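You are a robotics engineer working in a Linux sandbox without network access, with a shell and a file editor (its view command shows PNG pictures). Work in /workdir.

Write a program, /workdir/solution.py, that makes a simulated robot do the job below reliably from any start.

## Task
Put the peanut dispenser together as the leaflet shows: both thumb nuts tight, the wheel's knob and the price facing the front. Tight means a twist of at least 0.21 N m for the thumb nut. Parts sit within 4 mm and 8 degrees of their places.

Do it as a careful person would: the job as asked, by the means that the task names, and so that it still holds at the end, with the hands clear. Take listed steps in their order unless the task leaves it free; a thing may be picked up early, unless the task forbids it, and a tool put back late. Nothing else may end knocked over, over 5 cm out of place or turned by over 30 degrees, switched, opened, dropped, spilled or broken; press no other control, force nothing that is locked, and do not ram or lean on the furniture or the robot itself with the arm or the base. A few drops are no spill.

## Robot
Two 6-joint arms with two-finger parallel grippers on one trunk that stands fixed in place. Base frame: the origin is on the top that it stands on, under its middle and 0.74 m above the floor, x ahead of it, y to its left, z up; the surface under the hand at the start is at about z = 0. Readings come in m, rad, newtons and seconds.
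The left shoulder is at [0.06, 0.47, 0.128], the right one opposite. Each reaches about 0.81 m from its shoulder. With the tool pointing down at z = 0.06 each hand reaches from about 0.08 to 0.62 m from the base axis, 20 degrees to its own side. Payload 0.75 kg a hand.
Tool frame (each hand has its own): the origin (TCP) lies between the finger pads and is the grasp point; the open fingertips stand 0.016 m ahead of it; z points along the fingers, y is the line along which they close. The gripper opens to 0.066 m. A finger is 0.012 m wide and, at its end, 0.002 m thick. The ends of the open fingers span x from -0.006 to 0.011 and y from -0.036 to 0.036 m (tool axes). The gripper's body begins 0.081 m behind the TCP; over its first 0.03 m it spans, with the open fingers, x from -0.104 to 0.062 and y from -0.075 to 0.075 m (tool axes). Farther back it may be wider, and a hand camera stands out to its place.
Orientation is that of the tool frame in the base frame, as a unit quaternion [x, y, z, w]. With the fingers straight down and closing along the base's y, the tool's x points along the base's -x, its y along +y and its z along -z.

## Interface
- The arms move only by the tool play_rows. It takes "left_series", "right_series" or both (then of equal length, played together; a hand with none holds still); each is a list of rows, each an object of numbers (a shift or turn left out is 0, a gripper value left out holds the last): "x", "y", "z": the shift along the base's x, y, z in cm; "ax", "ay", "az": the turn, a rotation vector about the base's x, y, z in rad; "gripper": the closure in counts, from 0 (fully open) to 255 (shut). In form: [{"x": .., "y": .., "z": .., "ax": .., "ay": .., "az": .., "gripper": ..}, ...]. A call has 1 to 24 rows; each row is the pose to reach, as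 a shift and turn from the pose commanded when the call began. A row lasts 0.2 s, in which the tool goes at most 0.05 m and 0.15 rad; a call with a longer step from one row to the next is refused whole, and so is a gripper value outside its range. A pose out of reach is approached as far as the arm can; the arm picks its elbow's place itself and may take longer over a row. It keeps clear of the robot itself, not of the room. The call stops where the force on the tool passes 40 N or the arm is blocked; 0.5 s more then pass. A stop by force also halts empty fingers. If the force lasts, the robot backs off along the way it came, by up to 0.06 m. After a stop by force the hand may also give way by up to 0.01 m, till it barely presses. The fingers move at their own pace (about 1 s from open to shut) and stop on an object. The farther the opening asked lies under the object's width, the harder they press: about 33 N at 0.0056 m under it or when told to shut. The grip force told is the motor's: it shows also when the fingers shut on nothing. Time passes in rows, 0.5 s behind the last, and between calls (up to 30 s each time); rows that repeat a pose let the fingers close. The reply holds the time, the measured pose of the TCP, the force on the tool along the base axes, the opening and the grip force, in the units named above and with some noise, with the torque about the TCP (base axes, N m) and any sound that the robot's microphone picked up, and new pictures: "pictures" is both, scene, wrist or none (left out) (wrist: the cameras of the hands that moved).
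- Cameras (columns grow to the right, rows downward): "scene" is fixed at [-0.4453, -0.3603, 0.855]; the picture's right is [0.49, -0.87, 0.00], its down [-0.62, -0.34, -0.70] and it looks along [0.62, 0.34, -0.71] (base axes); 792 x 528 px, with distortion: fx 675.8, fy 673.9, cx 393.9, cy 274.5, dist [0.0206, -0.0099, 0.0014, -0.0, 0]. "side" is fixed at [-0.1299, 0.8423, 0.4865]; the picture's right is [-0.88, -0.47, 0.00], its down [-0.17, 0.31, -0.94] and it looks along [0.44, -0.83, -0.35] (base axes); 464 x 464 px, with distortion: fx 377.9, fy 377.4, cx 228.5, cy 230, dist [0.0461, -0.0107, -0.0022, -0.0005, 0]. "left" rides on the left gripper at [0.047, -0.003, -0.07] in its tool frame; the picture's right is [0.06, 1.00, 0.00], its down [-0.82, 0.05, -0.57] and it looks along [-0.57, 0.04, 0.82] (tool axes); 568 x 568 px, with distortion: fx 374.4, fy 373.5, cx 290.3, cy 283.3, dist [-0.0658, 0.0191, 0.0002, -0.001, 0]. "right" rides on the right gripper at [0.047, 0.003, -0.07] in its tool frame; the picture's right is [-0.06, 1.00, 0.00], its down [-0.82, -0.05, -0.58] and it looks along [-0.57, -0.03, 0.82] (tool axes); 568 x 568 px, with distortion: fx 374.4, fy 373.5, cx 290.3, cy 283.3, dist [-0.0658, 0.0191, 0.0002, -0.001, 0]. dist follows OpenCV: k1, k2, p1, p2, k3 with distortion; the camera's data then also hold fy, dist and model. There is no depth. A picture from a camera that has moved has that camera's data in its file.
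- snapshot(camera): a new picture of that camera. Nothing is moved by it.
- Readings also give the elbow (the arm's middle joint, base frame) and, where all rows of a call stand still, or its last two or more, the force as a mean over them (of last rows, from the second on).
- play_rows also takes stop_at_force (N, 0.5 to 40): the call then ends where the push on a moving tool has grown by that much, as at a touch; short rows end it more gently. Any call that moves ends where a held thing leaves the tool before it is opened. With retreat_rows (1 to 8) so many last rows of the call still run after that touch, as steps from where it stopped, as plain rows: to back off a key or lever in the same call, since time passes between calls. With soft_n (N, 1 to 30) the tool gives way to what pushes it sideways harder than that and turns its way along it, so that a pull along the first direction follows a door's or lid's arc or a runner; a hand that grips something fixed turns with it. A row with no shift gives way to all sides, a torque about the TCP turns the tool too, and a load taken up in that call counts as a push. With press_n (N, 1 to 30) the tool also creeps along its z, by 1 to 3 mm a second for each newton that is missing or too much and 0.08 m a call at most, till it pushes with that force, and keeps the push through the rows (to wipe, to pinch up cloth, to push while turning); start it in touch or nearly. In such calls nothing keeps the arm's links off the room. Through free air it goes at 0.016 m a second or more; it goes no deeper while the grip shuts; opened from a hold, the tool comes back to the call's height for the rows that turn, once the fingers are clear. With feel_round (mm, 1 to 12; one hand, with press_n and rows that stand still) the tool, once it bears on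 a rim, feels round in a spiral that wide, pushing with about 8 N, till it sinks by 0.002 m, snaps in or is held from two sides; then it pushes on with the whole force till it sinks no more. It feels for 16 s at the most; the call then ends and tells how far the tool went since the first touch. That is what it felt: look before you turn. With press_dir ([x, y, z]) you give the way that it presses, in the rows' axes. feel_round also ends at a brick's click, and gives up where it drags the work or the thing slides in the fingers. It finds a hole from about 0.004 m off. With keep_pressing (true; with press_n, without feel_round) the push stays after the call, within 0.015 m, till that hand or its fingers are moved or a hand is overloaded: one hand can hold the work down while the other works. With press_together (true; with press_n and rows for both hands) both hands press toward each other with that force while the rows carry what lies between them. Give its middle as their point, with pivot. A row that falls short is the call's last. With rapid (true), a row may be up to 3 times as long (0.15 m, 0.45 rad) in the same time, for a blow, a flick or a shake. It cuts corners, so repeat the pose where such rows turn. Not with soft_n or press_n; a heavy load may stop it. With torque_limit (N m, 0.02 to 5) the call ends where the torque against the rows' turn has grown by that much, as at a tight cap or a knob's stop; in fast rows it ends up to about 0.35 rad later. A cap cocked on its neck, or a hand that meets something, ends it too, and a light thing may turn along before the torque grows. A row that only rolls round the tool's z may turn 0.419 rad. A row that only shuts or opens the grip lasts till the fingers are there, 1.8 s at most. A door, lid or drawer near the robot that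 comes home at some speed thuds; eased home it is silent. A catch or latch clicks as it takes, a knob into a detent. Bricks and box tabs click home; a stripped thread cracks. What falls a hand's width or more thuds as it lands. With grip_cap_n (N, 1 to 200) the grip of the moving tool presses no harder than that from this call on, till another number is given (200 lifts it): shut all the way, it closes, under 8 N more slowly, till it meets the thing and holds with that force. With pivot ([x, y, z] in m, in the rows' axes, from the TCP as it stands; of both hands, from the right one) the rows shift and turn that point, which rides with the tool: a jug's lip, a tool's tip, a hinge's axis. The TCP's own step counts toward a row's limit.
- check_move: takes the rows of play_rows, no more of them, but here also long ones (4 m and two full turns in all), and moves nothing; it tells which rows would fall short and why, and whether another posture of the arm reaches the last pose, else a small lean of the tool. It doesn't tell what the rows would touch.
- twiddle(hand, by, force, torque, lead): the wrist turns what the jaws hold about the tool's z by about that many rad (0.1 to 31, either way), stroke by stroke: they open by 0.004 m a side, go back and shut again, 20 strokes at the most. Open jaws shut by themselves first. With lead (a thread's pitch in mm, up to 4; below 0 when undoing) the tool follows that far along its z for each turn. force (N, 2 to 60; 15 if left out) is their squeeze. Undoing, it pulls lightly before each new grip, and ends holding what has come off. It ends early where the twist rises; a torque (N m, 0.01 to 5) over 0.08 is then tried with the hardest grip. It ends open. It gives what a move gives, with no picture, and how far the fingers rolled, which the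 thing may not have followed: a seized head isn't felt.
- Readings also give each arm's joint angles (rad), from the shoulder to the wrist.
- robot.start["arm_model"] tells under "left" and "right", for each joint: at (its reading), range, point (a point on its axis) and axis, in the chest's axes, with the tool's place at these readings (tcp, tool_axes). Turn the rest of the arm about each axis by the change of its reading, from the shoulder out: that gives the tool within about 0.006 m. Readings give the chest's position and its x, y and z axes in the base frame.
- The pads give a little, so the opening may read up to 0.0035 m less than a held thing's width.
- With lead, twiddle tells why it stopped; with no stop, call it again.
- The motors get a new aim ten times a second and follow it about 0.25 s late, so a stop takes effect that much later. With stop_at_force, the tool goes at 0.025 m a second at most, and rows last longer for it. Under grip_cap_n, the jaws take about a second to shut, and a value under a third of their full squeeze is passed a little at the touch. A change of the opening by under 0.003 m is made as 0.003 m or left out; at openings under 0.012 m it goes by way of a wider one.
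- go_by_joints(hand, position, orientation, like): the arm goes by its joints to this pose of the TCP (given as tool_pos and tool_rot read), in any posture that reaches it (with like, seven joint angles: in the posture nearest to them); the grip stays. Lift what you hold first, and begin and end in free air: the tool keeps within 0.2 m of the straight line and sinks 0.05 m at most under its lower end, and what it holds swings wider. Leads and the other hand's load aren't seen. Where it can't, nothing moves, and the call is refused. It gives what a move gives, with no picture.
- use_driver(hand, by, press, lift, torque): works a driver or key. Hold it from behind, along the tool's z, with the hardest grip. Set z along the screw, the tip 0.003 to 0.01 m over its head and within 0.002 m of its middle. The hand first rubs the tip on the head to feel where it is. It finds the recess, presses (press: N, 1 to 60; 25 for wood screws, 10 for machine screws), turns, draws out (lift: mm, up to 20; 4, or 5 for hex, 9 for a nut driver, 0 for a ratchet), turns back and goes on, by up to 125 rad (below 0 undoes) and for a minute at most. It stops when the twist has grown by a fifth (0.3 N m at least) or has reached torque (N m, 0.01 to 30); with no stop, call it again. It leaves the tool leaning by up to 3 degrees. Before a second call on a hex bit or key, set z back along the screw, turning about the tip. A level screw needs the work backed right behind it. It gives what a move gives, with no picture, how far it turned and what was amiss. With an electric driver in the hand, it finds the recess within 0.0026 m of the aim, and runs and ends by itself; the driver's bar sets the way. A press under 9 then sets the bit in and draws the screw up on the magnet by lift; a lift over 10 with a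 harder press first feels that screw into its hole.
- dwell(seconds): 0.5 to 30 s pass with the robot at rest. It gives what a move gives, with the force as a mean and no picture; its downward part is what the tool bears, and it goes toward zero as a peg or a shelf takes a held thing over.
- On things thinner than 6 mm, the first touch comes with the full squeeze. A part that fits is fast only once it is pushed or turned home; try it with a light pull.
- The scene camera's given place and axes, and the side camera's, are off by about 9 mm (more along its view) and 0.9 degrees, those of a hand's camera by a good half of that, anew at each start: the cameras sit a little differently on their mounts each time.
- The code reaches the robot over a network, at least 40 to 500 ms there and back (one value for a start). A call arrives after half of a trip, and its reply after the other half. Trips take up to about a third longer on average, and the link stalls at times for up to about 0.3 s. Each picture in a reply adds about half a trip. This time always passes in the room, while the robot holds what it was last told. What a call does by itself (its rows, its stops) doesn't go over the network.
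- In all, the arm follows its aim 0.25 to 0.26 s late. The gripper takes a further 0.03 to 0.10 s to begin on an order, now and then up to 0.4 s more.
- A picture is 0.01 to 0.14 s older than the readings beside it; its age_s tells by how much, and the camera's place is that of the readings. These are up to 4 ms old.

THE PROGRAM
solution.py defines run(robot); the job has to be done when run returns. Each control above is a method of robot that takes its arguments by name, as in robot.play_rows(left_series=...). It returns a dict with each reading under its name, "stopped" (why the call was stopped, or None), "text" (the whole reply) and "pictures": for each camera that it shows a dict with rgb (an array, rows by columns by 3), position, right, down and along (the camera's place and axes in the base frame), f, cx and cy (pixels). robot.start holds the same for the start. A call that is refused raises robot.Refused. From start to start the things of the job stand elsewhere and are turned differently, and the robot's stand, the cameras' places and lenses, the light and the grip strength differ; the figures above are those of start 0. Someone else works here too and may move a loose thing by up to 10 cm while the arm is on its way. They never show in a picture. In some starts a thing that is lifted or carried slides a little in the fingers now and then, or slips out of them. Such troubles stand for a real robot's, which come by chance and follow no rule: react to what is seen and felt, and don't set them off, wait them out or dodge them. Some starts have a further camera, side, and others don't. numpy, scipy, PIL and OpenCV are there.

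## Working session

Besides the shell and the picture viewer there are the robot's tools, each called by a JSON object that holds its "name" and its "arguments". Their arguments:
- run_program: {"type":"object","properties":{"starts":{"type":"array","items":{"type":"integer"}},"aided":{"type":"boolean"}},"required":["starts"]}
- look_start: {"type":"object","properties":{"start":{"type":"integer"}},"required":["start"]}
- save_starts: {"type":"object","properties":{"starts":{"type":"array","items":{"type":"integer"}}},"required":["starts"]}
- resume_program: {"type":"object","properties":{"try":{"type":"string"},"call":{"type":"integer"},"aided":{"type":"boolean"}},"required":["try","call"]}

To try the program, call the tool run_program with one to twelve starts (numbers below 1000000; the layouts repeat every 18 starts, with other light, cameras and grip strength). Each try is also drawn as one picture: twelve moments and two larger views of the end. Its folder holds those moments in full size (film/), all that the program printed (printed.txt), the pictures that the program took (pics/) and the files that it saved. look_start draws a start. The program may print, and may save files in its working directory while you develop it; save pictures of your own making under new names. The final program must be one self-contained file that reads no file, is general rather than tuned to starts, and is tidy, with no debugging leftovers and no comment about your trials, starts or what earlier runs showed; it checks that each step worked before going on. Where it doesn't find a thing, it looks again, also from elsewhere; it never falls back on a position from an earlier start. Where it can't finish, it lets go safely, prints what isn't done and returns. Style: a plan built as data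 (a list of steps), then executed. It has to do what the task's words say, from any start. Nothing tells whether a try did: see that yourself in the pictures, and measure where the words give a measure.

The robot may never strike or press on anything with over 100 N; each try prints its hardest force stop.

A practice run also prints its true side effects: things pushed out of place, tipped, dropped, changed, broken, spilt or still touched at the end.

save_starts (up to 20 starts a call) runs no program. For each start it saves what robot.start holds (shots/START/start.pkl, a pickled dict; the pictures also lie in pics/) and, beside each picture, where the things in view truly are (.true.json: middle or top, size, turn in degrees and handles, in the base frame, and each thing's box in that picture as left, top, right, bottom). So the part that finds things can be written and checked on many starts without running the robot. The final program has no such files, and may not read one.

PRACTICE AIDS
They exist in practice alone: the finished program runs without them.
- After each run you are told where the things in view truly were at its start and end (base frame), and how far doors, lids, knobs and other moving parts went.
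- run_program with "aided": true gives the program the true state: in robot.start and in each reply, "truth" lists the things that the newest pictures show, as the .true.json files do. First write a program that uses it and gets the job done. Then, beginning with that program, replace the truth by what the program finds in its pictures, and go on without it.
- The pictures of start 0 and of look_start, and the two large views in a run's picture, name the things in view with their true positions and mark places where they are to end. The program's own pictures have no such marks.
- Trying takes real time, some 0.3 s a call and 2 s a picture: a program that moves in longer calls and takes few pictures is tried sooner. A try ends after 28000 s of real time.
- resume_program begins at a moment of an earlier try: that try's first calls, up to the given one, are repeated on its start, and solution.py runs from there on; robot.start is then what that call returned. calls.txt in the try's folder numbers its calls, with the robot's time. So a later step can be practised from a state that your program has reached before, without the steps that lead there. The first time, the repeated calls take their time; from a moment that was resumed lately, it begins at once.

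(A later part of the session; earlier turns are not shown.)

```bash
cd /workdir; cat src/80_job.py
```

```text
# ---------------------------------------------------------------- the job

OVERVIEWS = {"left": [(110, 210), (290, 210), (460, 210), (290, 0)],
             "right": [(110, 0), (290, 0), (460, -20), (440, -220), (110, -210), (320, -420)]}
FURTHER_OVERVIEWS = {"left": [(250, 400), (460, 0), (110, 0)], "right": [(290, -210), (110, -420), (480, -440)]}
FOOT_VIEWS = [(25, -75), (45, 0), (25, 75), (0, 165), (5, 0)]
INVENTORY = ["board", "bridge", "plate", "case", "leaflet", "lid", "housing", "dish", "spout", "hopper", "wheel",
             "cup", "nut", "nut"]
ON_THE_TABLE = [spread((shift, shift, 1.5), (0.5, 0.5, degrees)) for shift, degrees in ((3, 3), (10, 10))]
IN_THE_FINGERS = [((1.5, 0.4, 1.5), 0.6), ((5, 0.4, 5), (0.6, 10, 0.6))]
SEEN = 0.45
KEEP_OUTS = ("unseen", "arm's berth")
PITCH, ROLL_FRICTION = 1.25, 0.06


class Misses:
    """Where an opening may be, given the offsets from the aim at which a part did not go in."""

    OFFSETS = box(np.linspace(-2.5, 2.5, 21), np.linspace(-2.5, 2.5, 21), [0])

    def __init__(self, play):
        self.play = play
        self.odds = np.exp(-norm(self.OFFSETS, axis=1) / 0.45)

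    def chance(self, offset, blur):
        return (0.5 + 0.5 * np.tanh((self.play - abs(self.OFFSETS - offset)[:, :2]) / blur)).prod(1)

    def add(self, offset):
        self.odds *= 1 - 0.85 * self.chance(offset, 0.3)

    def best(self):
        return max(self.OFFSETS, key=lambda offset: self.odds @ self.chance(offset, 0.5))


class Job:
    def __init__(self, robot):
        self.robot = robot
        self.arms = [Arm(robot, side) for side in ("left", "right")]
        self.bench = Bench(self.arms)
        self.foot = None
        self.loose = []
        self.built = {}
        self.last_seen = {}
        self.troubled = None

    def others(self, *things):
        return [thing for thing in self.bench.things if thing not in things and thing.kind not in KEEP_OUTS]

    # Getting to know the bench

    def view(self, arm, spot, distance, slant=0, side=0):
        """A list with a picture of the spot, or an empty one if the arm cannot get a view of it."""
        for joints in self.bench.viewpoints(arm, np.array(spot, float), distance, slant, side):
            self.bench.travel(arm, joints)
            return [arm.look()]
        return []

    def overviews(self, spots):
        return [picture for arm in self.arms for x, y in spots[arm.side] for picture in self.view(arm, (x, y, 0), 440)]

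    def find_foot(self, pictures):
        """Starts the calibration from the overviews, in which each arm is still some degrees off."""
        calibration = None
        for arm in self.arms:
            own = [picture for picture in pictures if picture.arm is arm]
            for picture in sorted(own, key=lambda p: -(colours(p)["green"] & (p.blocked == 0)).sum()):
                score, frame = search("foot", [picture], [], None, (8, 8, 15), (3, 3, 4))
                if score > 0.5:
                    calibration = calibration or Calibration(self.arms, Thing("foot", frame))
                    seen = sight(picture, SHAPES["foot"], frame, spread((8, 8, 15), (3, 3, 4)))
                    if calibration.add(picture, inv(picture.frame) @ seen.frame):
                        break
            else:
                return None
            for other in best_views(own, SHAPES["foot"], calibration.foot.frame):
                if other is not picture:
                    calibration.add(other)
        return calibration

    def locate(self, kind, pictures):
        """Adds a thing of this kind to the bench if the pictures show one."""
        known = [thing for thing in self.others() if thing.kind != "board" or kind not in RESTING_HEIGHT]
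        score, frame = search(kind, pictures, known)
        dbg("found", kind, score, None if frame is None else np.r_[frame[:2, 3], heading(frame) / DEG])  #dev
        if score < 0.45:
            return None
        thing = Thing(kind, frame)
        self.bench.things.append(thing)
        if kind in HOLDS:
            self.loose.append(thing)
        if kind == "plate":
            self.face_price_forward(thing, pictures)
        return thing

    def survey(self):
        """Calibrates the arms on the foot and finds everything on the table."""
        unseen = Thing("unseen", pose())
        self.bench.things.append(unseen)
        for arm in self.arms:
            arm.play([np.r_[arm.joints[0], PARKED[1:]], PARKED], 0.8, closure=0)
            arm.anchor(PARKED)
        pictures = self.overviews(OVERVIEWS)
        calibration = self.find_foot(pictures)
        if calibration is None:
            pictures += self.overviews(FURTHER_OVERVIEWS)
            calibration = self.find_foot(pictures)
        if calibration is None:
            raise Trouble("the dispenser's foot is not to be seen")
        self.foot = self.built["foot"] = calibration.foot
        self.bench.things.append(self.foot)
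        leaflet = self.locate("leaflet", pictures)
        if leaflet:
            unseen.frame = flat(z=-150)
        for arm in self.arms[::-1]:
            for slant, side in FOOT_VIEWS:
                for picture in self.view(arm, self.foot.frame[:3, 3] + (0, 0, 20), 250, slant, side):
                    calibration.add(picture)
        dbg("foot", self.foot.frame[:2, 3], heading(self.foot.frame) / DEG, "errors", calibration.state)  #dev
        if leaflet:
            self.bench.things.remove(leaflet)
        missing = [kind for kind in INVENTORY if not self.locate(kind, pictures)]
        if missing:
            pictures += self.overviews(FURTHER_OVERVIEWS)
            missing = [kind for kind in missing if not self.locate(kind, pictures)]
        self.bench.things.remove(unseen)

    @staticmethod
    def face_price_forward(plate, pictures):
        """Turns the plate's model so that its -y face is the printed one."""
        contrast = {-1: [], 1: []}
        for picture, side in product(pictures, BOTH):
            to_camera = inv(picture.frame) @ plate.frame
            eye = inv(to_camera)[:3, 3]
            pixels = picture.project(apply(to_camera, box(np.arange(-22, 23), [3 * side], np.arange(14, 36))))
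            if side * eye[1] > 0.3 * norm(eye) and picture.shows(pixels).all():
                greens = picture.rgb[(*pixels.round().astype(int).T[::-1], 1)]
                contrast[side].append(np.percentile(greens, 8) / np.percentile(greens, 80))
        dbg("plate", contrast)  #dev
        front, back = (np.median(contrast[side] or 0.75) for side in BOTH)
        if back < front:
            plate.frame = plate.frame @ flat(yaw=np.pi)

    # Keeping track

    def seat(self, step):
        """Where the step's part belongs, given where its host stands."""
        host_seat = next((flat(*other.seat) for other in PLAN if other.name == step.host), pose())
        return self.built[step.host].frame @ inv(host_seat) @ flat(*step.seat)

    def track(self, picture, spot, screens=()):
        """Follows the dispenser, which slides easily, and trims the arm to agree with the picture at the spot."""
        foot, trimmed = self.foot.frame, not np.array_equal(picture.arm.trim, pose())
        group = Group([(thing.shape, inv(foot) @ thing.frame) for thing in self.built.values()])
        drift = spread(*((0.4, 0.1) if trimmed else (1.2, 0.3)), inv(foot) @ pose(spot))
        doubts = [drift + spread((shift, shift, 0), (0, 0, degrees)) for shift, degrees in ((0.6, 0.2), (5, 2), (14, 6))]
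        seen = sight_widely(picture, group, foot, doubts, screens)
        change = seen.frame @ inv(foot)
        dbg("   track", seen.score, seen.count, mmdeg(pose(-spot) @ change @ pose(spot)))  #dev
        if seen.count < 100:
            return
        if seen.score < SEEN:
            raise Trouble("the dispenser is not where it was")
        slide = flat(*apply(change, spot)[:2], 0, heading(change)) @ flat(*-spot[:2])
        for thing in self.built.values():
            thing.frame = slide @ thing.frame
        picture.arm.trim = slide @ inv(change) @ picture.arm.trim

    def watch(self, arm, thing):
        """Brings a loose thing's pose up to date from where the hand is."""
        picture = arm.look()
        seen = sight_widely(picture, thing.shape, thing.frame, ON_THE_TABLE, self.others(thing))
        note("take", picture, [(thing.kind, seen.frame)], seen.score, mmdeg(inv(thing.frame) @ seen.frame))  #dev
        if seen.score < SEEN:
            self.lose(thing)
            raise Trouble(f"the {thing.kind} is not where it was")
        thing.frame = seen.frame

    def watch_load(self, picture):
        """Brings the held part's pose in the fingers up to date, and gives the part as it is in the room."""
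        arm, load = picture.arm, picture.arm.load
        doubts = [spread(*doubt, inv(load.frame) @ pose(PINCH)) for doubt in IN_THE_FINGERS]
        seen = sight_widely(picture, load.shape, arm.tool() @ arm.grasped, doubts)
        dbg("   in hand", seen.score, seen.count, mmdeg(pose(-PINCH) @ inv(arm.tool()) @ seen.frame @ inv(load.frame) @ pose(PINCH)))  #dev
        if seen.score > SEEN - 0.05:
            load.frame = inv(arm.tool()) @ seen.frame
            slip = untwist(inv(arm.grasped) @ load.frame)
            if norm(slip[:3]) > 2 or norm(slip[3:]) > 1.5 * DEG:
                arm.grasped = load.frame
        return Thing(load.kind, arm.tool() @ load.frame)

    def lose(self, thing):
        for things in (self.bench.things, self.loose):
            if thing in things:
                things.remove(thing)
        self.last_seen[thing.kind] = thing.frame[:3, 3] * (1, 1, 0)

    def seek(self, kind):
        """Looks for a part that has gone, first round its last place and then all over the table."""
        unseen, spot, pictures = Thing("unseen", flat(z=-150)), self.last_seen.get(kind, np.array([250, 0, 0])), []
        arm = min(self.arms, key=lambda a: norm(a.shoulder - spot))
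        self.bench.things.append(unseen)
        try:
            for spots in (None, OVERVIEWS, FURTHER_OVERVIEWS):
                if spots:
                    pictures += self.overviews(spots)
                else:
                    pictures += [view for side in (0, 90, -90) for view in self.view(arm, spot, 380, 5, side)]
                thing = self.locate(kind, pictures)
                if thing:
                    return thing
        finally:
            self.bench.things.remove(unseen)
        raise Trouble(f"the {kind} is not to be seen")

    # Taking and leaving

    def fetch(self, step):
        """Takes the step's part so that it can go to its seat. Gives the arm, and its trim at the seat if known.

        If need be, a part that is in the way is moved first, or this one is put down once on its way.
        """
        for legs_left in (3, 2, 1, 0):
            options = []
            for thing in [thing for thing in self.loose if thing.kind == step.kind] or [self.seek(step.kind)]:
                picks = self.bench.grasps(thing, thing.frame)
                places = self.bench.grasps(thing, self.seat(step), step.depth + 25, PARTING, care=2)
                places = {sort: grasp for sort, grasp in places.items() if grasp.tilt >= 0 or not step.blind}
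                cost, pick, place = best_pair(picks, places)
                options.append((cost, thing, pick, place, None))
                if legs_left and picks and places and cost > 1:
                    cost, pick, place, frame = self.bench.stopover(thing, picks, places)
                    options.append((cost + 0.4, thing, pick, place, frame))
            cost, thing, pick, place, stopover = min(options, key=lambda option: option[0])
            if cost == np.inf:
                thing, pick, place, stopover = self.bench.way_to(thing, self.loose)
            dbg("FETCH", step.name, thing.kind, pick.arm.side, "tilt", pick.tilt, [float(round(o[0], 2)) for o in options], None if stopover is None else stopover[:2, 3])  #dev
            trim = self.rehearse(step, place) if step.blind and stopover is None else pose()
            self.take(thing, pick, place)
            if stopover is None:
                return pick.arm, trim
            self.set_down(pick.arm, stopover)
        raise Trouble(f"no arm can take the {step.kind} to its place")

    def rehearse(self, step, grasp):
        """Sights the seat with the empty hand, from the very pose in which it will bring the part."""
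        self.bench.travel(grasp.arm, grasp.arm.joints_for(raised(self.seat(step) @ grasp.grip, step.depth + 8)))
        self.watch_seat(grasp.arm.look(), step)
        return grasp.arm.trim

    def take(self, thing, grasp, wanted):
        """Picks the thing up. A symmetric one then counts as held in the `wanted` grasp, which looks the same."""
        arm = grasp.arm
        self.bench.travel(arm, arm.joints_for(raised(thing.frame @ grasp.grip, 65)))
        self.watch(arm, thing)
        arm.grip(grasp.hold.width + TAKING)
        above = thing.top - apply(thing.frame @ grasp.grip, PINCH)[2] + 9
        arm.poise(raised(thing.frame @ grasp.grip, above), PINCH, 0.8, 3, tries=8)
        self.watch(arm, thing)
        goal = thing.frame @ grasp.grip
        arm.poise(raised(goal, above), PINCH, 0.8, 3, tries=8)
        if arm.lower(raised(goal, 4), PINCH, stride=6) > 3:
            raise Trouble(f"the fingers do not get round the {thing.kind}")
        arm.poise(goal, PINCH, 0.6, 3, tries=6)
        arm.lower(goal, PINCH, swing=True)
        offset = (inv(arm.tool()) @ goal)[:3, 3] * (1, 0, 1)
        arm.grip(0)
        dbg("gripped", arm.opening, arm.reply[arm.side + "_grip_force"], offset)  #dev
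        if abs(arm.opening + 1.5 - grasp.hold.width) > 4:
            raise Trouble(f"the fingers missed the {thing.kind}")
        self.lose(thing)
        arm.hold, arm.grasped = grasp.hold, pose(offset) @ inv(wanted.grip)
        arm.load = Thing(thing.kind, arm.grasped)
        arm.rise(12, 45)

    def release(self, arm):
        """Opens the fingers, draws the hand off and gives the part that it has left."""
        arm.relax()
        thing = Thing(arm.load.kind, arm.tool() @ arm.load.frame)
        arm.grip(arm.hold.width + PARTING)
        arm.load = None
        self.bench.things.append(thing)
        self.loose.append(thing)
        arm.rise(10, 25, 65)
        arm.grip(OPEN)
        return thing

    def set_down(self, arm, frame):
        self.bench.travel(arm, arm.joints_for(raised(frame @ inv(arm.load.frame), 35)))
        self.watch_load(arm.look())
        goal, point = frame @ inv(arm.load.frame), arm.load.frame[:3, 3]
        arm.poise(raised(goal, 6), point, 2, 3, tries=4)
        arm.lower(raised(goal, -3), point)
        thing = self.release(arm)
        thing.frame = level(thing.frame)
        self.watch(arm, thing)

    def clear_hands(self):
        """After a mishap: puts down what is still held, notes what has slipped out, and lifts the hands clear."""
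        for arm in self.arms:
            if arm.load and arm.opening < arm.hold.width - 4.5:
                self.lose(Thing(arm.load.kind, arm.tool() @ arm.load.frame))
                arm.load = None
            if abs(arm.aim - PARKED).max() > 0.05:
                arm.relax()
                if not arm.load:
                    arm.grip(OPEN)
                arm.rise(12, 30, 50)
            if arm.load:
                load = apply(arm.load.frame, arm.load.shape.cloud[arm.load.shape.cloud[:, 2] > 6])
                for frame in self.bench.free_places(arm.load.kind, arm.tool()[:3, 3]):
                    tools = [raised(frame @ inv(arm.load.frame), z) for z in (0, 35, 65)]
                    if min(map(arm.ease, tools)) > 0.05 and self.bench.room(arm, tools, OPEN, load) > 0.5:
                        self.set_down(arm, frame)
                        break

    # Putting in

    def watch_seat(self, picture, step, screens=()):
        """Brings the dispenser's pose up to date, and that of the part which has the step's seat."""
        self.track(picture, self.seat(step)[:3, 3] + (0, 0, step.snug), screens)
        host = self.built[step.host]
        if host is not self.foot:
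            seen = sight(picture, host.shape, host.frame, spread((0.5, 0.5, 0.1), (0.05, 0.05, 0.4)),
                         self.others(host) + list(screens))
            dbg("   host", seen.score, seen.count, mmdeg(inv(host.frame) @ seen.frame))  #dev
            if seen.score > 0.55 and seen.count > 100:
                host.frame = host.frame @ level(inv(host.frame) @ seen.frame)
        note("aim", picture, [(t.kind, t.frame) for t in list(screens) + list(self.built.values())[::-1]])  #dev

    def aim(self, arm, step):
        """Looks at the held part and the dispenser. Gives the seat, and the part's origin in the tool frame."""
        picture = arm.look()
        self.watch_seat(picture, step, [self.watch_load(picture)])
        dbg("   at", mmdeg(inv(self.seat(step)) @ arm.tool() @ arm.load.frame))  #dev
        return self.seat(step), arm.load.frame[:3, 3]

    def insert(self, step, arm, trim):
        """Lowers the held part into its seat. Where it lands on a rim, it is lifted and tried again."""
        def goal(height, offset=(0, 0, 0)):
            return seat @ pose(offset) @ flat(z=height) @ inv(arm.load.frame)

        seat, span, misses = self.seat(step), max(20, arm.load.shape.high[0]), Misses(step.play)
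        self.bench.travel(arm, arm.joints_for(goal(step.depth + 25)))
        arm.trim = trim
        for height in [step.depth + 2] + [step.depth] * (step.snug < step.depth - 2):
            seat, point = self.aim(arm, step)
            if self.bench.clearance(arm, Thing(step.kind, seat), inv(arm.load.frame), arm.opening, []) < -1.5:
                raise Trouble(f"the {step.kind} has shifted too far in the fingers")
            arm.poise(goal(height), point, 0.8, 4, span, tries=8)
        arm.lower(goal(step.snug + 5), point)
        for _ in range(16):
            (seat, point), offset = self.aim(arm, step), misses.best()
            arm.poise(goal(step.snug, offset), point, step.play / 2, 3, span, tries=14)
            left = arm.lower(goal(step.snug - 3.5, offset), point, swing=True, leeway=step.play + 0.8)
            reached = apply(inv(seat) @ arm.tool(), point)
            dbg("ATTEMPT", step.name, offset[:2], reached, left, "q2", arm.joints[2])  #dev
            if left < 1.5:
                left = arm.lower(goal(6 if step.torque else -6 if step.blind else -0.5, offset), point)
                if step.blind and left < 1:
                    raise Trouble(f"nothing bears the {step.kind} where its seat should be")
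                seat, _ = self.aim(arm, step)
                if misfit(Thing(step.kind, arm.tool() @ arm.load.frame), seat)[1] < max(2, step.snug - 2.5):
                    return self.inspect(step, arm, self.release(arm))
            misses.add(reached)
        raise Trouble(f"the {step.kind} does not go in")

    def inspect(self, step, arm, thing):
        """Counts the part as built in if the camera shows it in its seat."""
        picture = arm.look()
        self.track(picture, self.seat(step)[:3, 3], [thing])
        seat, perch = self.seat(step), 7 if step.torque else 0
        doubts = [spread((1, 1, 1.5 + perch), 0.7), spread(3, 3), spread(6, 7)]
        seen = sight_widely(picture, thing.shape, raised(seat, perch), doubts, self.others(thing))
        thing.frame = seen.frame
        aside, high = misfit(thing, seat)
        note("placed", picture, [(thing.kind, seen.frame)], seen.score, aside, high, mmdeg(inv(seat) @ seen.frame))  #dev
        if seen.score < SEEN - 0.05:
            self.lose(thing)
            raise Trouble(f"the {step.kind} is not in its seat")
        if aside > step.play + 2 or high > (step.snug - 1.5 if step.torque else 2.5):
            raise Trouble(f"the {step.kind} does not sit right")
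        if step.kind not in ("nut", "wheel"):
            thing.frame = seat @ level(inv(seat) @ seen.frame @ flat(z=thing.shape.high[2]))
        self.loose.remove(thing)
        self.built[step.name] = thing

    # Screwing

    def tighten(self, step):
        """Screws the nut down, a turn at a time, till the wrist's motor tells that it is tight."""
        nut, point, roll = self.built[step.name], np.array([0, 0, 10.0]), np.eye(6)[5]

        def over(arm, height):
            q = arm.joints_for(flat(*nut.frame[:3, 3] + (0, 0, 10 + height)) @ DOWN @ pose(-point))
            return np.r_[q[:5], LOWEST[5] + 0.05]

        arm = max(self.arms, key=lambda a: over(a, 0)[2])
        self.bench.travel(arm, over(arm, 30))
        arm.grip(HOLDS["nut"][0].width + PARTING)
        for stroke in range(22):
            gap = self.watch_nut(arm, step)
            arm.poise(arm.tool(over(arm, 0)), point, 0.6, 0, 5, tries=8)
            if stroke == 0:
                continue
            arm.grip(0)
            if arm.opening < 24:
                raise Trouble("the fingers missed the nut")
            twist_ = self.stroke(arm, point)
            dbg("STROKE", gap, twist_, arm.opening, arm.joints[5], apply(arm.tool(), point) - nut.frame[:3, 3], "q2", arm.joints[2])  #dev
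            arm.relax()
            arm.grip(HOLDS["nut"][0].width + PARTING)
            if twist_ > step.torque + 0.03 and gap < PITCH + 1:
                nut.frame = raised(nut.frame, -gap)
                return arm.rise(10, 25, 65), arm.grip(OPEN)
            arm.rise(3)
            arm.play([np.r_[arm.aim[:5], LOWEST[5] + 0.05]], rest=1)
        raise Trouble("the nut does not get tight")

    def watch_nut(self, arm, step):
        """Brings the nut's pose up to date, and tells how far it is over its seat."""
        picture, nut = arm.look(), self.built[step.name]
        self.track(picture, nut.frame[:3, 3])
        seen = sight_widely(picture, nut.shape, nut.frame, [spread(1, 0.3), spread(4, 0.3)], self.others(nut))
        note("stroke", picture, [("nut", seen.frame)] + [(t.kind, t.frame) for t in self.built.values() if t is not nut], seen.score, seen.frame[:3, 3] - self.seat(step)[:3, 3])  #dev
        if seen.score < SEEN - 0.05:
            self.lose(self.built.pop(step.name))
            raise Trouble("the nut has come off its stud")
        nut.frame = flat(*seen.frame[:3, 3])
        return nut.frame[2, 3] - self.seat(step)[2, 3]

    @staticmethod
    def stroke(arm, point):
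        """Rolls the gripped nut on, pressing it down lightly. Gives the twist reached, if it met a stop."""
        roll, sink = np.eye(6)[5], np.eye(6)[1] / arm.radius(point)
        arm.play([arm.joints + arm.bias + sink * (1.5 + arm.slack[1] * arm.radius(point))])
        try:
            for end in (-0.2, HIGHEST[5] - 0.5):
                arm.play([arm.aim + roll * (end - arm.aim[5]) + sink * PITCH / 2], torque_limit=0.15)
            return 0.0
        except Stop as stop:
            if "torque" not in str(stop):
                raise
        arm.play([arm.joints + arm.bias + roll * 0.02])
        twists = [0.0]
        while len(twists) < 11 and np.mean(twists[-2:]) < 0.33:
            arm.play([arm.aim + roll * 0.04], rest=2)
            twists.append(abs(arm.reply[arm.side + "_ft_torque"][2]) - ROLL_FRICTION)
        dbg("   twists", np.array(twists))  #dev
        return max(np.convolve(twists, [0.5, 0.5]))

    # The steps

    def do(self, step):
        for _ in range(6):
            try:
                self.clear_hands() if self.troubled else None
                self.troubled = False
                if step.name not in self.built:
                    self.insert(step, *self.fetch(step))
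                if step.torque:
                    self.tighten(step)
                return
            except Trouble as trouble:
                self.troubled = trouble
                print(f"While trying to {step.text}: {trouble}.")
                dbg("TROUBLE", trouble)  #dev
        raise self.troubled


def run(robot):
    job = Job(robot)
    job.survey()
    for step in PLAN:
        job.do(step)
```

```bash
cd /workdir; cat dev/wrap.py dev/w_main.py dev/common.py dev/rs.py dev/show.py dev/g.sh dev/build.py dev/lib.py dev/pic.py; ls runs; ls runs/018* | head -40; df -h /workdir | tail -1
```

```text
import pickle,time
np.set_printoptions(precision=2,suppress=True,linewidth=170)
class Proxy:
    """logs every call"""
    def __init__(s,r): s.r=r; s.start=r.start; s.n=0; s.log=[(0,'start',{},s.strip(r.start))]; s.notes=[]; s.moves=[]; s.t0=time.time(); s.t=0; s.truth=r.start.get('truth')
    def strip(s,rep):
        rep=dict(rep); rep['pictures']={k:{a:b for a,b in v.items() if a!='rgb'} for k,v in (rep.get('pictures') or {}).items()}; return rep
    def __getattr__(s,name):
        f=getattr(s.r,name)
        if not callable(f): return f
        def g(**kw):
            rep=f(**kw); s.n+=1; s.log.append((s.n,name,kw,s.strip(rep))); s.t=rep.get('time_s',s.t)
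            for v in (rep.get('pictures') or {}).values(): v['call']=s.n
            if rep.get('truth'): s.truth=rep['truth']
            return rep
        return g
    def save(s): pickle.dump((s.log,s.notes),open('log.pkl','wb')); pickle.dump(s.moves,open('moves.pkl','wb'))
PROXY=None
def dbg(*a):
    line='[%d %.0fs] '%(PROXY.n,PROXY.t)+' '.join(('%.2f'%x if isinstance(x,float) else str(x)) for x in a)
    open('dbg.txt','a').write(line+'\n')
def mmdeg(T): return untwist(T)/[1,1,1,DEG,DEG,DEG]
def note(tag,picture,items,*info):
    dbg(tag,*[i[0] for i in items[:1]],*info)
    PROXY.notes.append((tag,picture.call,picture.arm.side,picture.blocked.astype(bool).copy() if False else None,[(k,inv(picture.frame)@f) for k,f in items],[round(x,2) for x in info if isinstance(x,float)]))
def checkpoint(job,k):
    r=job.robot; job.robot=None
    for a in job.arms: a.robot=None
    reps=[a.reply for a in job.arms]
    for a in job.arms: a.reply={kk:v for kk,v in a.reply.items() if kk!='pictures'}
    st=dict(arms=[{kk:v for kk,v in a.__dict__.items() if kk!='hold'} for a in job.arms],things=[(t.kind,t.frame) for t in job.bench.things],loose=[job.bench.things.index(t) for t in job.loose],built={n:job.bench.things.index(t) for n,t in job.built.items()},step=k)
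    pickle.dump(st,open('ck%d.pkl'%k,'wb')); job.robot=r
    for a,p in zip(job.arms,reps): a.robot=r; a.reply=p
    dbg('CHECKPOINT',k,'call',r.n,'real %.0fs'%(time.time()-r.t0),'cpu %.0fs'%time.process_time()); r.save()
def restore(robot,path):
    st=pickle.load(open(path,'rb'))
    global Arm
    real=Arm; Arm=lambda robot,side: object.__new__(real)
    init=Bench.__init__; Bench.__init__=lambda s,arms: setattr(s,'arms',arms)
    job=Job(robot); Arm=real; Bench.__init__=init
    for a,d in zip(job.arms,st['arms']): a.trim=pose(); a.hold=None; a.__dict__.update(d); a.robot=robot
    job.bench.things=[Thing(*t) for t in st['things']]; job.loose=[job.bench.things[i] for i in st['loose']]; job.built={n:job.bench.things[i] for n,i in st['built'].items()}; job.foot=job.built['foot']
    return job,st['step']
def record(arm,before,batch): PROXY.moves.append((PROXY.n,arm.side,before,arm.aim.copy(),np.array(batch),arm.joints,arm.load.kind if arm.load else None,arm.reply[arm.side+'_contact_force']))
RESUME=None; LAST=11
def run(robot):
    global PROXY
    robot=PROXY=Proxy(robot)
    try:
        if RESUME: job,first=restore(robot,RESUME)
        else: job=Job(robot); job.survey(); first=0
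        for k in range(first,LAST):
            checkpoint(job,k); job.do(PLAN[k])
        checkpoint(job,LAST)
        for a in job.arms: job.bench.go(a,PARKED)
    except Exception as e:
        import traceback; dbg(traceback.format_exc()); print('FAILED',repr(e))
    finally: robot.save()
KIND={'catch dish':'dish','measuring cup':'cup','dispenser bridge':'bridge','price plate':'plate','dispenser spout':'spout','wheel housing':'housing','paddle wheel':'wheel','clear hopper':'hopper','hopper lid':'lid','thumb nut':'nut','peanut case':'case','drying board':'board','dispenser leaflet':'leaflet','dispenser foot':'foot'}
def truth_frames(truth):
    out={}
    for t in truth:
        k=KIND.get(t['name'])
        if k is None: continue
        c=np.array(t['centre'])*1000; f=flat(c[0],c[1],t['foot_top_z'][0]*1000,t['yaw']*DEG)
        if k=='wheel': f=f@flat(0,8.5,0)
        if k=='nut': k='nut 2' if 'nut 1' in out else 'nut 1'
        out[k]=f
    return out
def draw(picture,items,scale=2,rotate=True,text=None):
    im=cv2.resize(np.ascontiguousarray(picture.rgb[...,::-1]),None,fx=scale,fy=scale,interpolation=cv2.INTER_CUBIC)
    cols=[(0,255,0),(255,0,255),(255,255,0),(0,128,255)]
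    for i,it in enumerate(items):
        p,px,n=outline(picture,it[0],it[1],it[2] if len(it)>2 else (),500)
        for u in px: cv2.circle(im,tuple((((u+.5)*scale-.5)*8).round().astype(int).tolist()),5,cols[i%4],-1,cv2.LINE_AA,3)
    if rotate: im=cv2.rotate(im,cv2.ROTATE_180)
    if text: cv2.putText(im,text,(5,22),0,.7,(0,255,255),2)
    return im
def layout(n):
    import json,glob
    th={}
    for f in sorted(glob.glob(f'/workdir/shots/{n%18}/pics/*.true.json')):
        for t in json.load(open(f))['things']: th[(t['name'],tuple(t['centre']))]=t
    return truth_frames(list(th.values()))
def load_run(d):
    """-> log with rgb restored, notes"""
    import glob,os
    log,notes=pickle.load(open(d+'/log.pkl','rb'))
    files={c:sorted(glob.glob(d+'/pics/*_%s.png'%c),key=lambda f:int(os.path.basename(f).split('_')[0])) for c in('left','right','scene','side')}
    for n,name,kw,rep in log[::-1]:
        for cam,v in rep['pictures'].items():
            if files[cam]: v['rgb']=np.ascontiguousarray(cv2.imread(files[cam].pop())[...,::-1]); v['call']=n
    return log,notes
def replay(d):
    """-> arms, pictures (uncalibrated), truth frames"""
    log,notes=load_run(d)
    class R: pass
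    robot=R(); robot.start=log[0][3]; arms=[Arm(robot,s) for s in('left','right')]; pics=[]
    for n,name,kw,rep in log[1:]:
        if name=='snapshot':
            robot.snapshot=lambda camera:rep; a=arms[kw['camera']=='right']; p=a.look()
            if p: pics.append(p)
        elif 'left_width' in rep:
            for a in arms:
                if a.side+'_series' in kw or kw.get('hand')==a.side: a.read(rep)
    n=int(d.rstrip('/').split('start')[-1]); TR=layout(n); TR.setdefault('foot',flat(280,-80,0,-np.pi/2))
    return arms,pics,TR
def picture_data(d,log,n):
    """the picture of call n, read from the run's folder"""
    import glob,os
    cam=next(iter([l for l in log if l[0]==n][0][3]['pictures']))
    calls=[l[0] for l in log if cam in l[3]['pictures']]
    files=sorted(glob.glob(d+'/pics/*_%s.png'%cam),key=lambda f:int(os.path.basename(f).split('_')[0]))
    v=dict([l for l in log if l[0]==n][0][3]['pictures'][cam]); v['call']=n
    v['rgb']=np.ascontiguousarray(cv2.imread(files[len(files)-len(calls)+calls.index(n)])[...,::-1]); return v
# state(run, checkpoint, call) -> job with arms at that call
exec(open('/workdir/dev/lib.py').read())
exec(open('/workdir/dev/wrap.py').read().replace('def dbg','def _dbg').replace('def note','def _note'))
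def note(*a): pass
def state(d,k,call,pics=False):
    log,notes=load_run(d) if pics else pickle.load(open(d+'/log.pkl','rb'))
    class R: pass
    robot=R(); robot.start=log[0][3]
    job,_=restore(robot,d+'/ck%d.pkl'%k)
    rep=[l for l in log if l[0]<=call and 'left_width' in l[3]][-1][3]
    for a in job.arms: a.read(rep); a.aim=a.joints.copy()
    return job,log,notes
exec(open('/workdir/dev/lib.py').read())
# show.py run:call,call ... [-c cols] [-s scale]: pictures with the noted outlines
args=sys.argv[1:]; cols=3; sc=0.67
if '-c' in args: i=args.index('-c'); cols=int(args[i+1]); del args[i:i+2]
if '-s' in args: i=args.index('-s'); sc=float(args[i+1]); del args[i:i+2]
class A: joints=None
ims=[]
for a in args:
    r,calls=a.split(':'); d=glob.glob('/workdir/runs/'+r.replace('_','_start'))[0]
    log,notes=pickle.load(open(d+'/log.pkl','rb')); snaps=[l for l in log if l[1]=='snapshot']
    if '-' in calls: lo,hi=map(int,calls.split('-')); sel=[l for l in snaps if lo<=l[0]<=hi]
    else: sel=[[l for l in snaps if l[0]<=int(c)][-1] for c in calls.split(',')]
    for n,_,kw,rep in sel:
        p=Picture(picture_data(d,log,n),A); ns=[x for x in notes if x[1]==n]
        its=[(SHAPES[k],f) for k,f in ns[-1][4]] if ns else []
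        ims.append(draw(p,[(s,f,[o for o in its if o[1] is not f]) for s,f in its],1.5,True,'%s:%d %s'%(r,n,'%s %s'%(ns[-1][0],ns[-1][4][0][0]) if ns else '')))
if os.path.exists('v/a.jpg'): os.remove('v/a.jpg')
mont(ims,cols,'v/a.jpg',sc); print(len(ims))
#!/bin/bash
# g.sh run_start from to [pattern]
d=$(ls -d /workdir/runs/${1/_/_start}); awk -F'[][ ]' -v a=$2 -v b=$3 '$2>=a && $2<=b' $d/dbg.txt | grep -E "${4:-.}" | grep -vE "${5:-poise|lower|candidate|anchor|^\[[0-9 s]*\] foot}" | cut -c1-150
"""dev: python dev/build.py [wrapper.py]   (no wrapper: the final build, #dev lines dropped)"""
import glob,sys
src=''.join(open(f).read() for f in sorted(glob.glob('/workdir/src/*.py')))
if len(sys.argv)>1:
    src+='\n'+open('/workdir/dev/common.py').read()+'\n'+open('/workdir/dev/wrap.py').read()+'\n'+open(sys.argv[1]).read()
else:
    src=''.join(l for l in src.splitlines(True) if not l.rstrip().endswith('#dev')).rstrip()+'\n'
compile(src,'solution.py','exec')
open('/workdir/solution.py','w').write(src); print(len(src.splitlines()),'lines')
"""dev: load src/*.py as one module namespace"""
import glob,os,sys,pickle,time
os.environ['OMP_NUM_THREADS']='1'; os.environ['OPENBLAS_NUM_THREADS']='1'
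for f in sorted(glob.glob('/workdir/src/*.py')):
    exec(compile(open(f).read(),f,'exec'))
np.set_printoptions(precision=2,suppress=True,linewidth=170)
exec(open('/workdir/dev/common.py').read())
sys.path.insert(0,'/workdir/dev')
from mont import mont
def dbg(*a): print(*[('%.2f'%x if isinstance(x,float) else x) for x in a])
def mmdeg(T): return untwist(T)/[1,1,1,DEG,DEG,DEG]
exec(open('/workdir/dev/lib.py').read())
# pic.py run:call ... [-c cols] -> raw pictures
args=sys.argv[1:]; cols=3; sc=1.0
if '-c' in args: i=args.index('-c'); cols=int(args[i+1]); del args[i:i+2]
if '-s' in args: i=args.index('-s'); sc=float(args[i+1]); del args[i:i+2]
ims=[]; cache={}
import glob
for a in args:
    r,calls=a.split(':'); d=glob.glob('/workdir/runs/'+r.replace('_','_start'))[0]
    if d not in cache: cache[d]=load_run(d)
    log,notes=cache[d]
    for c in calls.split(','):
        n,name,kw,rep=[l for l in log if l[0]<=int(c) and l[3]['pictures']][-1]
        for cam,v in rep['pictures'].items():
            im=cv2.rotate(np.ascontiguousarray(v['rgb'][...,::-1]),cv2.ROTATE_180); cv2.putText(im,'%s:%d %s'%(r,n,cam),(5,20),0,.6,(0,255,255),2); ims.append(im)
if os.path.exists('v/a.jpg'): os.remove('v/a.jpg')
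mont(ims,cols,'v/a.jpg',sc)
002_start2
003_start2
004_start2
005_start2
005_start20
006_start0
006_start1
006_start3
006_start5
006_start7
006_start9
007_start2
007_start3
008_start2
008_start3
008_start8
009_start3
010_start3
011_start3
012_start2
012_start3
012_start8
013_start8
014_start8
015_start8
016_start3
016_start8
017_start1
017_start2
017_start3
017_start8
018_start22
018_start23
018_start24
018_start25
018_start27
018_start28
018_start29
018_start31
018_start32
018_start33
018_start34
018_start36
runs/018_start22:
calls.txt
ck0.pkl
ck1.pkl
ck10.pkl
ck11.pkl
ck2.pkl
ck3.pkl
ck4.pkl
ck5.pkl
ck6.pkl
ck7.pkl
ck8.pkl
ck9.pkl
dbg.txt
film
film.png
log.pkl
moves.pkl
pics
printed.txt
solution.py

runs/018_start23:
calls.txt
ck0.pkl
ck1.pkl
ck2.pkl
ck3.pkl
ck4.pkl
ck5.pkl
ck6.pkl
ck7.pkl
ck8.pkl
dbg.txt
film
film.png
log.pkl
moves.pkl
pics
/dev/vda        252G  3.1G   79G   4% /
```

View /workdir/start0/pics/000_scene.png

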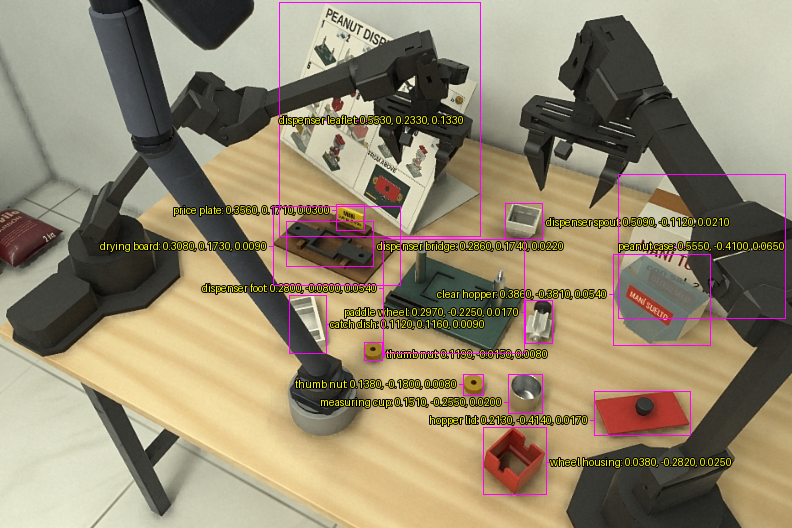

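```bash
cd /workdir; for d in runs/018_*; do echo "== $d: $(tail -1 $d/dbg.txt | cut -c1-100)"; grep -E "TROUBLE" $d/dbg.txt | cut -c1-130; done; cat runs/018_start31/printed.txt | head -40
```

```text
== runs/018_start22: [1023 1646s] CHECKPOINT 11 call 1023 real 2013s cpu 83s
== runs/018_start23: 
[181 343s] TROUBLE the cup is not where it was
[201 398s] TROUBLE the cup is not where it was
[834 1551s] TROUBLE the right arm stopped: stopped in row 19 (right hand): the held thing left the tool; the commanded pose is now
[883 1650s] TROUBLE the hopper is not to be seen
[930 1749s] TROUBLE the hopper is not to be seen
[977 1847s] TROUBLE the hopper is not to be seen
[1024 1945s] TROUBLE the hopper is not to be seen
[1071 2043s] TROUBLE the hopper is not to be seen
== runs/018_start24: 
[113 262s] TROUBLE the dish is not where it was
[743 1454s] TROUBLE the dispenser is not where it was
[764 1498s] TROUBLE the housing is not where it was
[781 1540s] TROUBLE the housing is not where it was
[797 1580s] TROUBLE the housing is not where it was
[846 1689s] TROUBLE the housing is not to be seen
[893 1794s] TROUBLE the housing is not to be seen
== runs/018_start25: [937 1729s] CHECKPOINT 11 call 937 real 2068s cpu 83s
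[208 389s] TROUBLE the bridge does not sit right
== runs/018_start27: 
[258 420s] TROUBLE the nut is not where it was
[734 1252s] TROUBLE the dispenser is not where it was
[785 1338s] TROUBLE the dispenser is not where it was
[830 1419s] TROUBLE the dispenser is not where it was
[877 1502s] TROUBLE the dispenser is not where it was
[923 1585s] TROUBLE the dispenser is not where it was
[978 1679s] TROUBLE the dispenser is not where it was
== runs/018_start28: [1019 1914s] CHECKPOINT 11 call 1019 real 2238s cpu 76s
[806 1530s] TROUBLE the wheel does not sit right
== runs/018_start29: [1064 1688s] CHECKPOINT 11 call 1064 real 2004s cpu 112s
== runs/018_start31: [1356 2476s] CHECKPOINT 11 call 1356 real 2736s cpu 118s
[233 418s] TROUBLE the bridge does not sit right
[301 515s] TROUBLE the bridge does not sit right
[949 1751s] TROUBLE the fingers do not get round the wheel
[1279 2334s] TROUBLE the plate does not sit right
[1298 2376s] TROUBLE the fingers do not get round the plate
== runs/018_start32: [1058 1706s] CHECKPOINT 11 call 1058 real 2072s cpu 91s
[321 498s] TROUBLE the bridge does not sit right
== runs/018_start33: [1278 2072s] CHECKPOINT 11 call 1278 real 2426s cpu 93s
[247 416s] TROUBLE the bridge does not sit right
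[719 1264s] TROUBLE the spout is not where it was
== runs/018_start34: 
[221 377s] TROUBLE the bridge does not sit right
[825 1437s] TROUBLE the hopper does not sit right
[832 1448s] TROUBLE the dispenser is not where it was
[839 1458s] TROUBLE the dispenser is not where it was
[846 1468s] TROUBLE the dispenser is not where it was
[853 1478s] TROUBLE the dispenser is not where it was
[860 1489s] TROUBLE the dispenser is not where it was
== runs/018_start36: 
[408 795s] TROUBLE the nut is not where it was
[607 1204s] TROUBLE the spout is not where it was
[631 1260s] TROUBLE the spout is not where it was
[657 1319s] TROUBLE the spout is not where it was
[680 1374s] TROUBLE the spout is not where it was
[702 1427s] TROUBLE the spout is not where it was
[724 1481s] TROUBLE the spout is not where it was
While trying to lay the bridge on the posts: the bridge does not sit right.
While trying to lay the bridge on the posts: the bridge does not sit right.
While trying to lay the wheel in the notches, knob to the front: the fingers do not get round the wheel.
While trying to stand the price plate in its slot, price to the front: the plate does not sit right.
While trying to stand the price plate in its slot, price to the front: the fingers do not get round the plate.
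```

```bash
cd /workdir; dev/g.sh 018_31 1130 1400 | head -120
```

```text
[1133 2065s] take lid 0.86 [ 5.35  2.77  1.68 -0.05 -0.41 -0.4 ]
[1136 2069s] take lid 0.83 [-0.36 -0.1   0.48  0.01  0.03  0.05]
[1148 2087s] gripped 22.30 32.90 [ 0.8  -0.    0.24]
[1153 2097s]    in hand 0.90 133 [ 0.06  0.13 -1.23  0.02 -0.06 -0.51]
[1167 2118s] take lid 0.90 [-0.68 -0.29 -1.2   0.25 -0.13  0.01]
[1167 2118s] FETCH lid lid left tilt 40 [1.0] None
[1172 2139s]    track 0.61 718 [ 0.86 -0.25  0.45  0.48  0.01  0.06]
[1172 2139s]    host 0.70 465 [ 0.13  0.14 -0.04  0.07 -0.06  0.02]
[1172 2139s] aim hopper
[1178 2157s] take lid 0.86 [-0.06 -0.09  1.81  0.42  0.29  0.2 ]
[1188 2171s] take lid 0.87 [-0.15  0.45 -0.2   0.11  0.31 -0.07]
[1200 2190s] gripped 22.30 32.90 [ 2.1  -0.   -0.03]
[1209 2218s]    in hand 0.85 161 [0.67 0.02 0.24 0.07 0.45 1.34]
[1209 2218s]    track 0.77 230 [-0.51  0.31 -0.04  0.01  0.03 -0.12]
[1209 2218s]    host 0.00 0 [-0. -0.  0. -0. -0.  0.]
[1209 2218s] aim lid
[1209 2218s]    at [ 0.14 -0.96 29.42  0.35  0.73 -0.81]
[1215 2226s]    in hand 0.88 160 [ 0.41  0.23 -1.05  0.7  -0.38  0.17]
[1215 2226s]    track 0.79 213 [ 0.9   0.23 -0.02  0.01  0.22  0.13]
[1215 2226s]    host 0.00 0 [-0. -0.  0. -0. -0.  0.]
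[1215 2226s] aim lid
[1215 2226s]    at [-0.03 -1.36 10.46 -0.03  0.19  0.05]
[1225 2241s] ATTEMPT lid [0. 0.] [-0.16  0.3   4.96] 0.46 q2 1.51
[1230 2247s]    in hand 0.87 160 [-0.09 -0.05  0.32 -0.06 -1.2   0.01]
[1230 2247s]    track 0.79 287 [ 1.18  0.03 -0.04  0.03  0.22  0.09]
[1230 2247s]    host 0.00 0 [-0. -0.  0. -0. -0. -0.]
[1230 2247s] aim lid
[1230 2247s]    at [ 1.14  1.4   0.64 -0.6   0.08 -0.29]
[1237 2258s]    track 0.77 533 [-0.04 -0.19 -0.03  0.01 -0.03 -0.1 ]
[1237 2258s] placed lid 0.87 2.60 0.36 [ 0.13 -2.49  0.16  0.36 -0.02 -0.11]
[1237 2258s] CHECKPOINT 10 call 1237 real 2436s cpu 92s
[1237 2258s] FETCH plate plate left tilt 30 [0.78] None
[1242 2274s] take plate 0.71 [10.71 15.97  2.24 -0.03 -0.   11.55]
[1245 2278s] take plate 0.53 [ 0.57 -6.97  1.7   0.    0.01 -0.27]
[1255 2294s] gripped 4.80 33.00 [ 0.62 -0.   -2.18]
[1260 2303s]    in hand 0.61 60 [-3.29  0.01 -1.56  0.07 10.24 -0.07]
[1260 2303s]    track 0.65 472 [-2.82  1.58  1.54  0.52  0.   -0.07]
[1260 2303s] aim plate
[1260 2303s]    at [-1.82 -0.81 26.31 -0.45 -9.86  0.29]
[1263 2309s]    in hand 0.63 59 [ 1.17  0.01 -0.3   0.02 -0.19  0.08]
[1263 2309s]    track 0.59 808 [ 0.08 -0.59 -0.15 -0.02  0.09  0.02]
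[1263 2309s] aim plate
[1263 2309s]    at [ 0.57 -0.48 14.   -0.04 -0.04 -0.19]
[1267 2316s] ATTEMPT plate [0. 0.] [-0.45 -0.14  4.62] 0.12 q2 2.05
[1272 2322s]    in hand 0.65 59 [-3.44 -0.06 -1.22 -0.01 -0.14 -0.09]
[1272 2322s]    track 0.63 699 [ 0.23  0.11  0.01 -0.08  0.04 -0.04]
[1272 2322s] aim plate
[1272 2322s]    at [-1.13  0.5   2.61  0.35 -0.16  0.43]
[1279 2334s]    track 0.61 577 [-0.18  0.19 -0.52  0.07  0.   -0.  ]
[1279 2334s] placed plate 0.73 0.51 16.71 [-4.84  0.62 10.66  1.06 12.05  0.05]
[1279 2334s] TROUBLE the plate does not sit right
[1284 2344s] FETCH plate plate left tilt 30 [1.75, 2.93] None
[1288 2361s] take plate 0.77 [-1.47  0.48 -0.47 -0.02  0.03 -0.54]
[1292 2367s] take plate 0.72 [-1.21 -0.06 -0.42 -0.01 -0.1   0.29]
[1298 2376s] TROUBLE the fingers do not get round the plate
[1303 2383s] FETCH plate plate left tilt 40 [1.58, 2.76] None
[1309 2403s] take plate 0.80 [-1.52 -0.6   2.53  0.   -0.06 -0.32]
[1319 2418s] take plate 0.79 [-1.77 -0.2   1.15 -0.   -0.17  0.02]
[1330 2434s] gripped 4.80 32.90 [ 0.99  0.   -1.05]
[1334 2440s]    in hand 0.70 58 [-1.97 -0.01  2.46  0.01 -0.11  0.01]
[1334 2440s]    track 0.65 500 [ 0.23 -0.18  0.56 -0.16  0.17 -0.01]
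[1334 2440s] aim plate
[1334 2440s]    at [-0.35 -1.3  27.73 -0.05  0.82 -0.21]
[1336 2444s]    in hand 0.71 58 [ 0.3  -0.02 -0.19 -0.02 -0.05  0.01]
[1336 2444s]    track 0.66 509 [-0.04 -0.23  0.91  0.16  0.04 -0.01]
[1336 2444s] aim plate
[1336 2444s]    at [ 0.04 -0.08 12.21  0.27 -0.47 -0.12]
[1338 2449s] ATTEMPT plate [0. 0.] [ 1.65  1.08 12.83] 8.33 q2 2.29
[1339 2449s]    in hand 0.73 59 [-0.23 -0.02 -0.37  0.12  0.01 -0.13]
[1339 2449s]    track 0.64 494 [ 0.03  0.28 -0.2   0.05 -0.    0.13]
[1339 2449s] aim plate
[1339 2449s]    at [ 1.51  1.06 13.15  0.16 -0.67  0.23]
[1345 2459s] ATTEMPT plate [0. 0.] [0.88 0.33 5.42] 0.92 q2 2.29
[1349 2464s]    in hand 0.75 59 [-0.53  0.04  0.39 -0.07 -0.11  0.06]
[1349 2464s]    track 0.66 493 [-0.01 -0.34 -0.03  0.07 -0.05  0.01]
[1349 2464s] aim plate
[1349 2464s]    at [ 0.03  0.28  4.63 -0.81 -0.07  0.51]
[1356 2476s]    track 0.61 742 [-0.23  0.36 -0.54 -0.03 -0.06 -0.17]
[1356 2476s] placed plate 0.98 0.38 0.54 [ 0.08 -0.33  0.53  0.12  0.01  0.14]
[1356 2476s] CHECKPOINT 11 call 1356 real 2736s cpu 118s
```

```bash
cd /workdir; python dev/show.py 018_31:1242,1245,1260,1272,1279,1288,1292,1309,1319 -c 3 -s 0.6; ls runs/018_start31/film
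```

```text
9
00_0s.png
01_61s.png
02_150s.png
03_231s.png
04_357s.png
05_542s.png
06_832s.png
07_1033s.png
08_1282s.png
09_1581s.png
10_2057s.png
11_2487s.png
```

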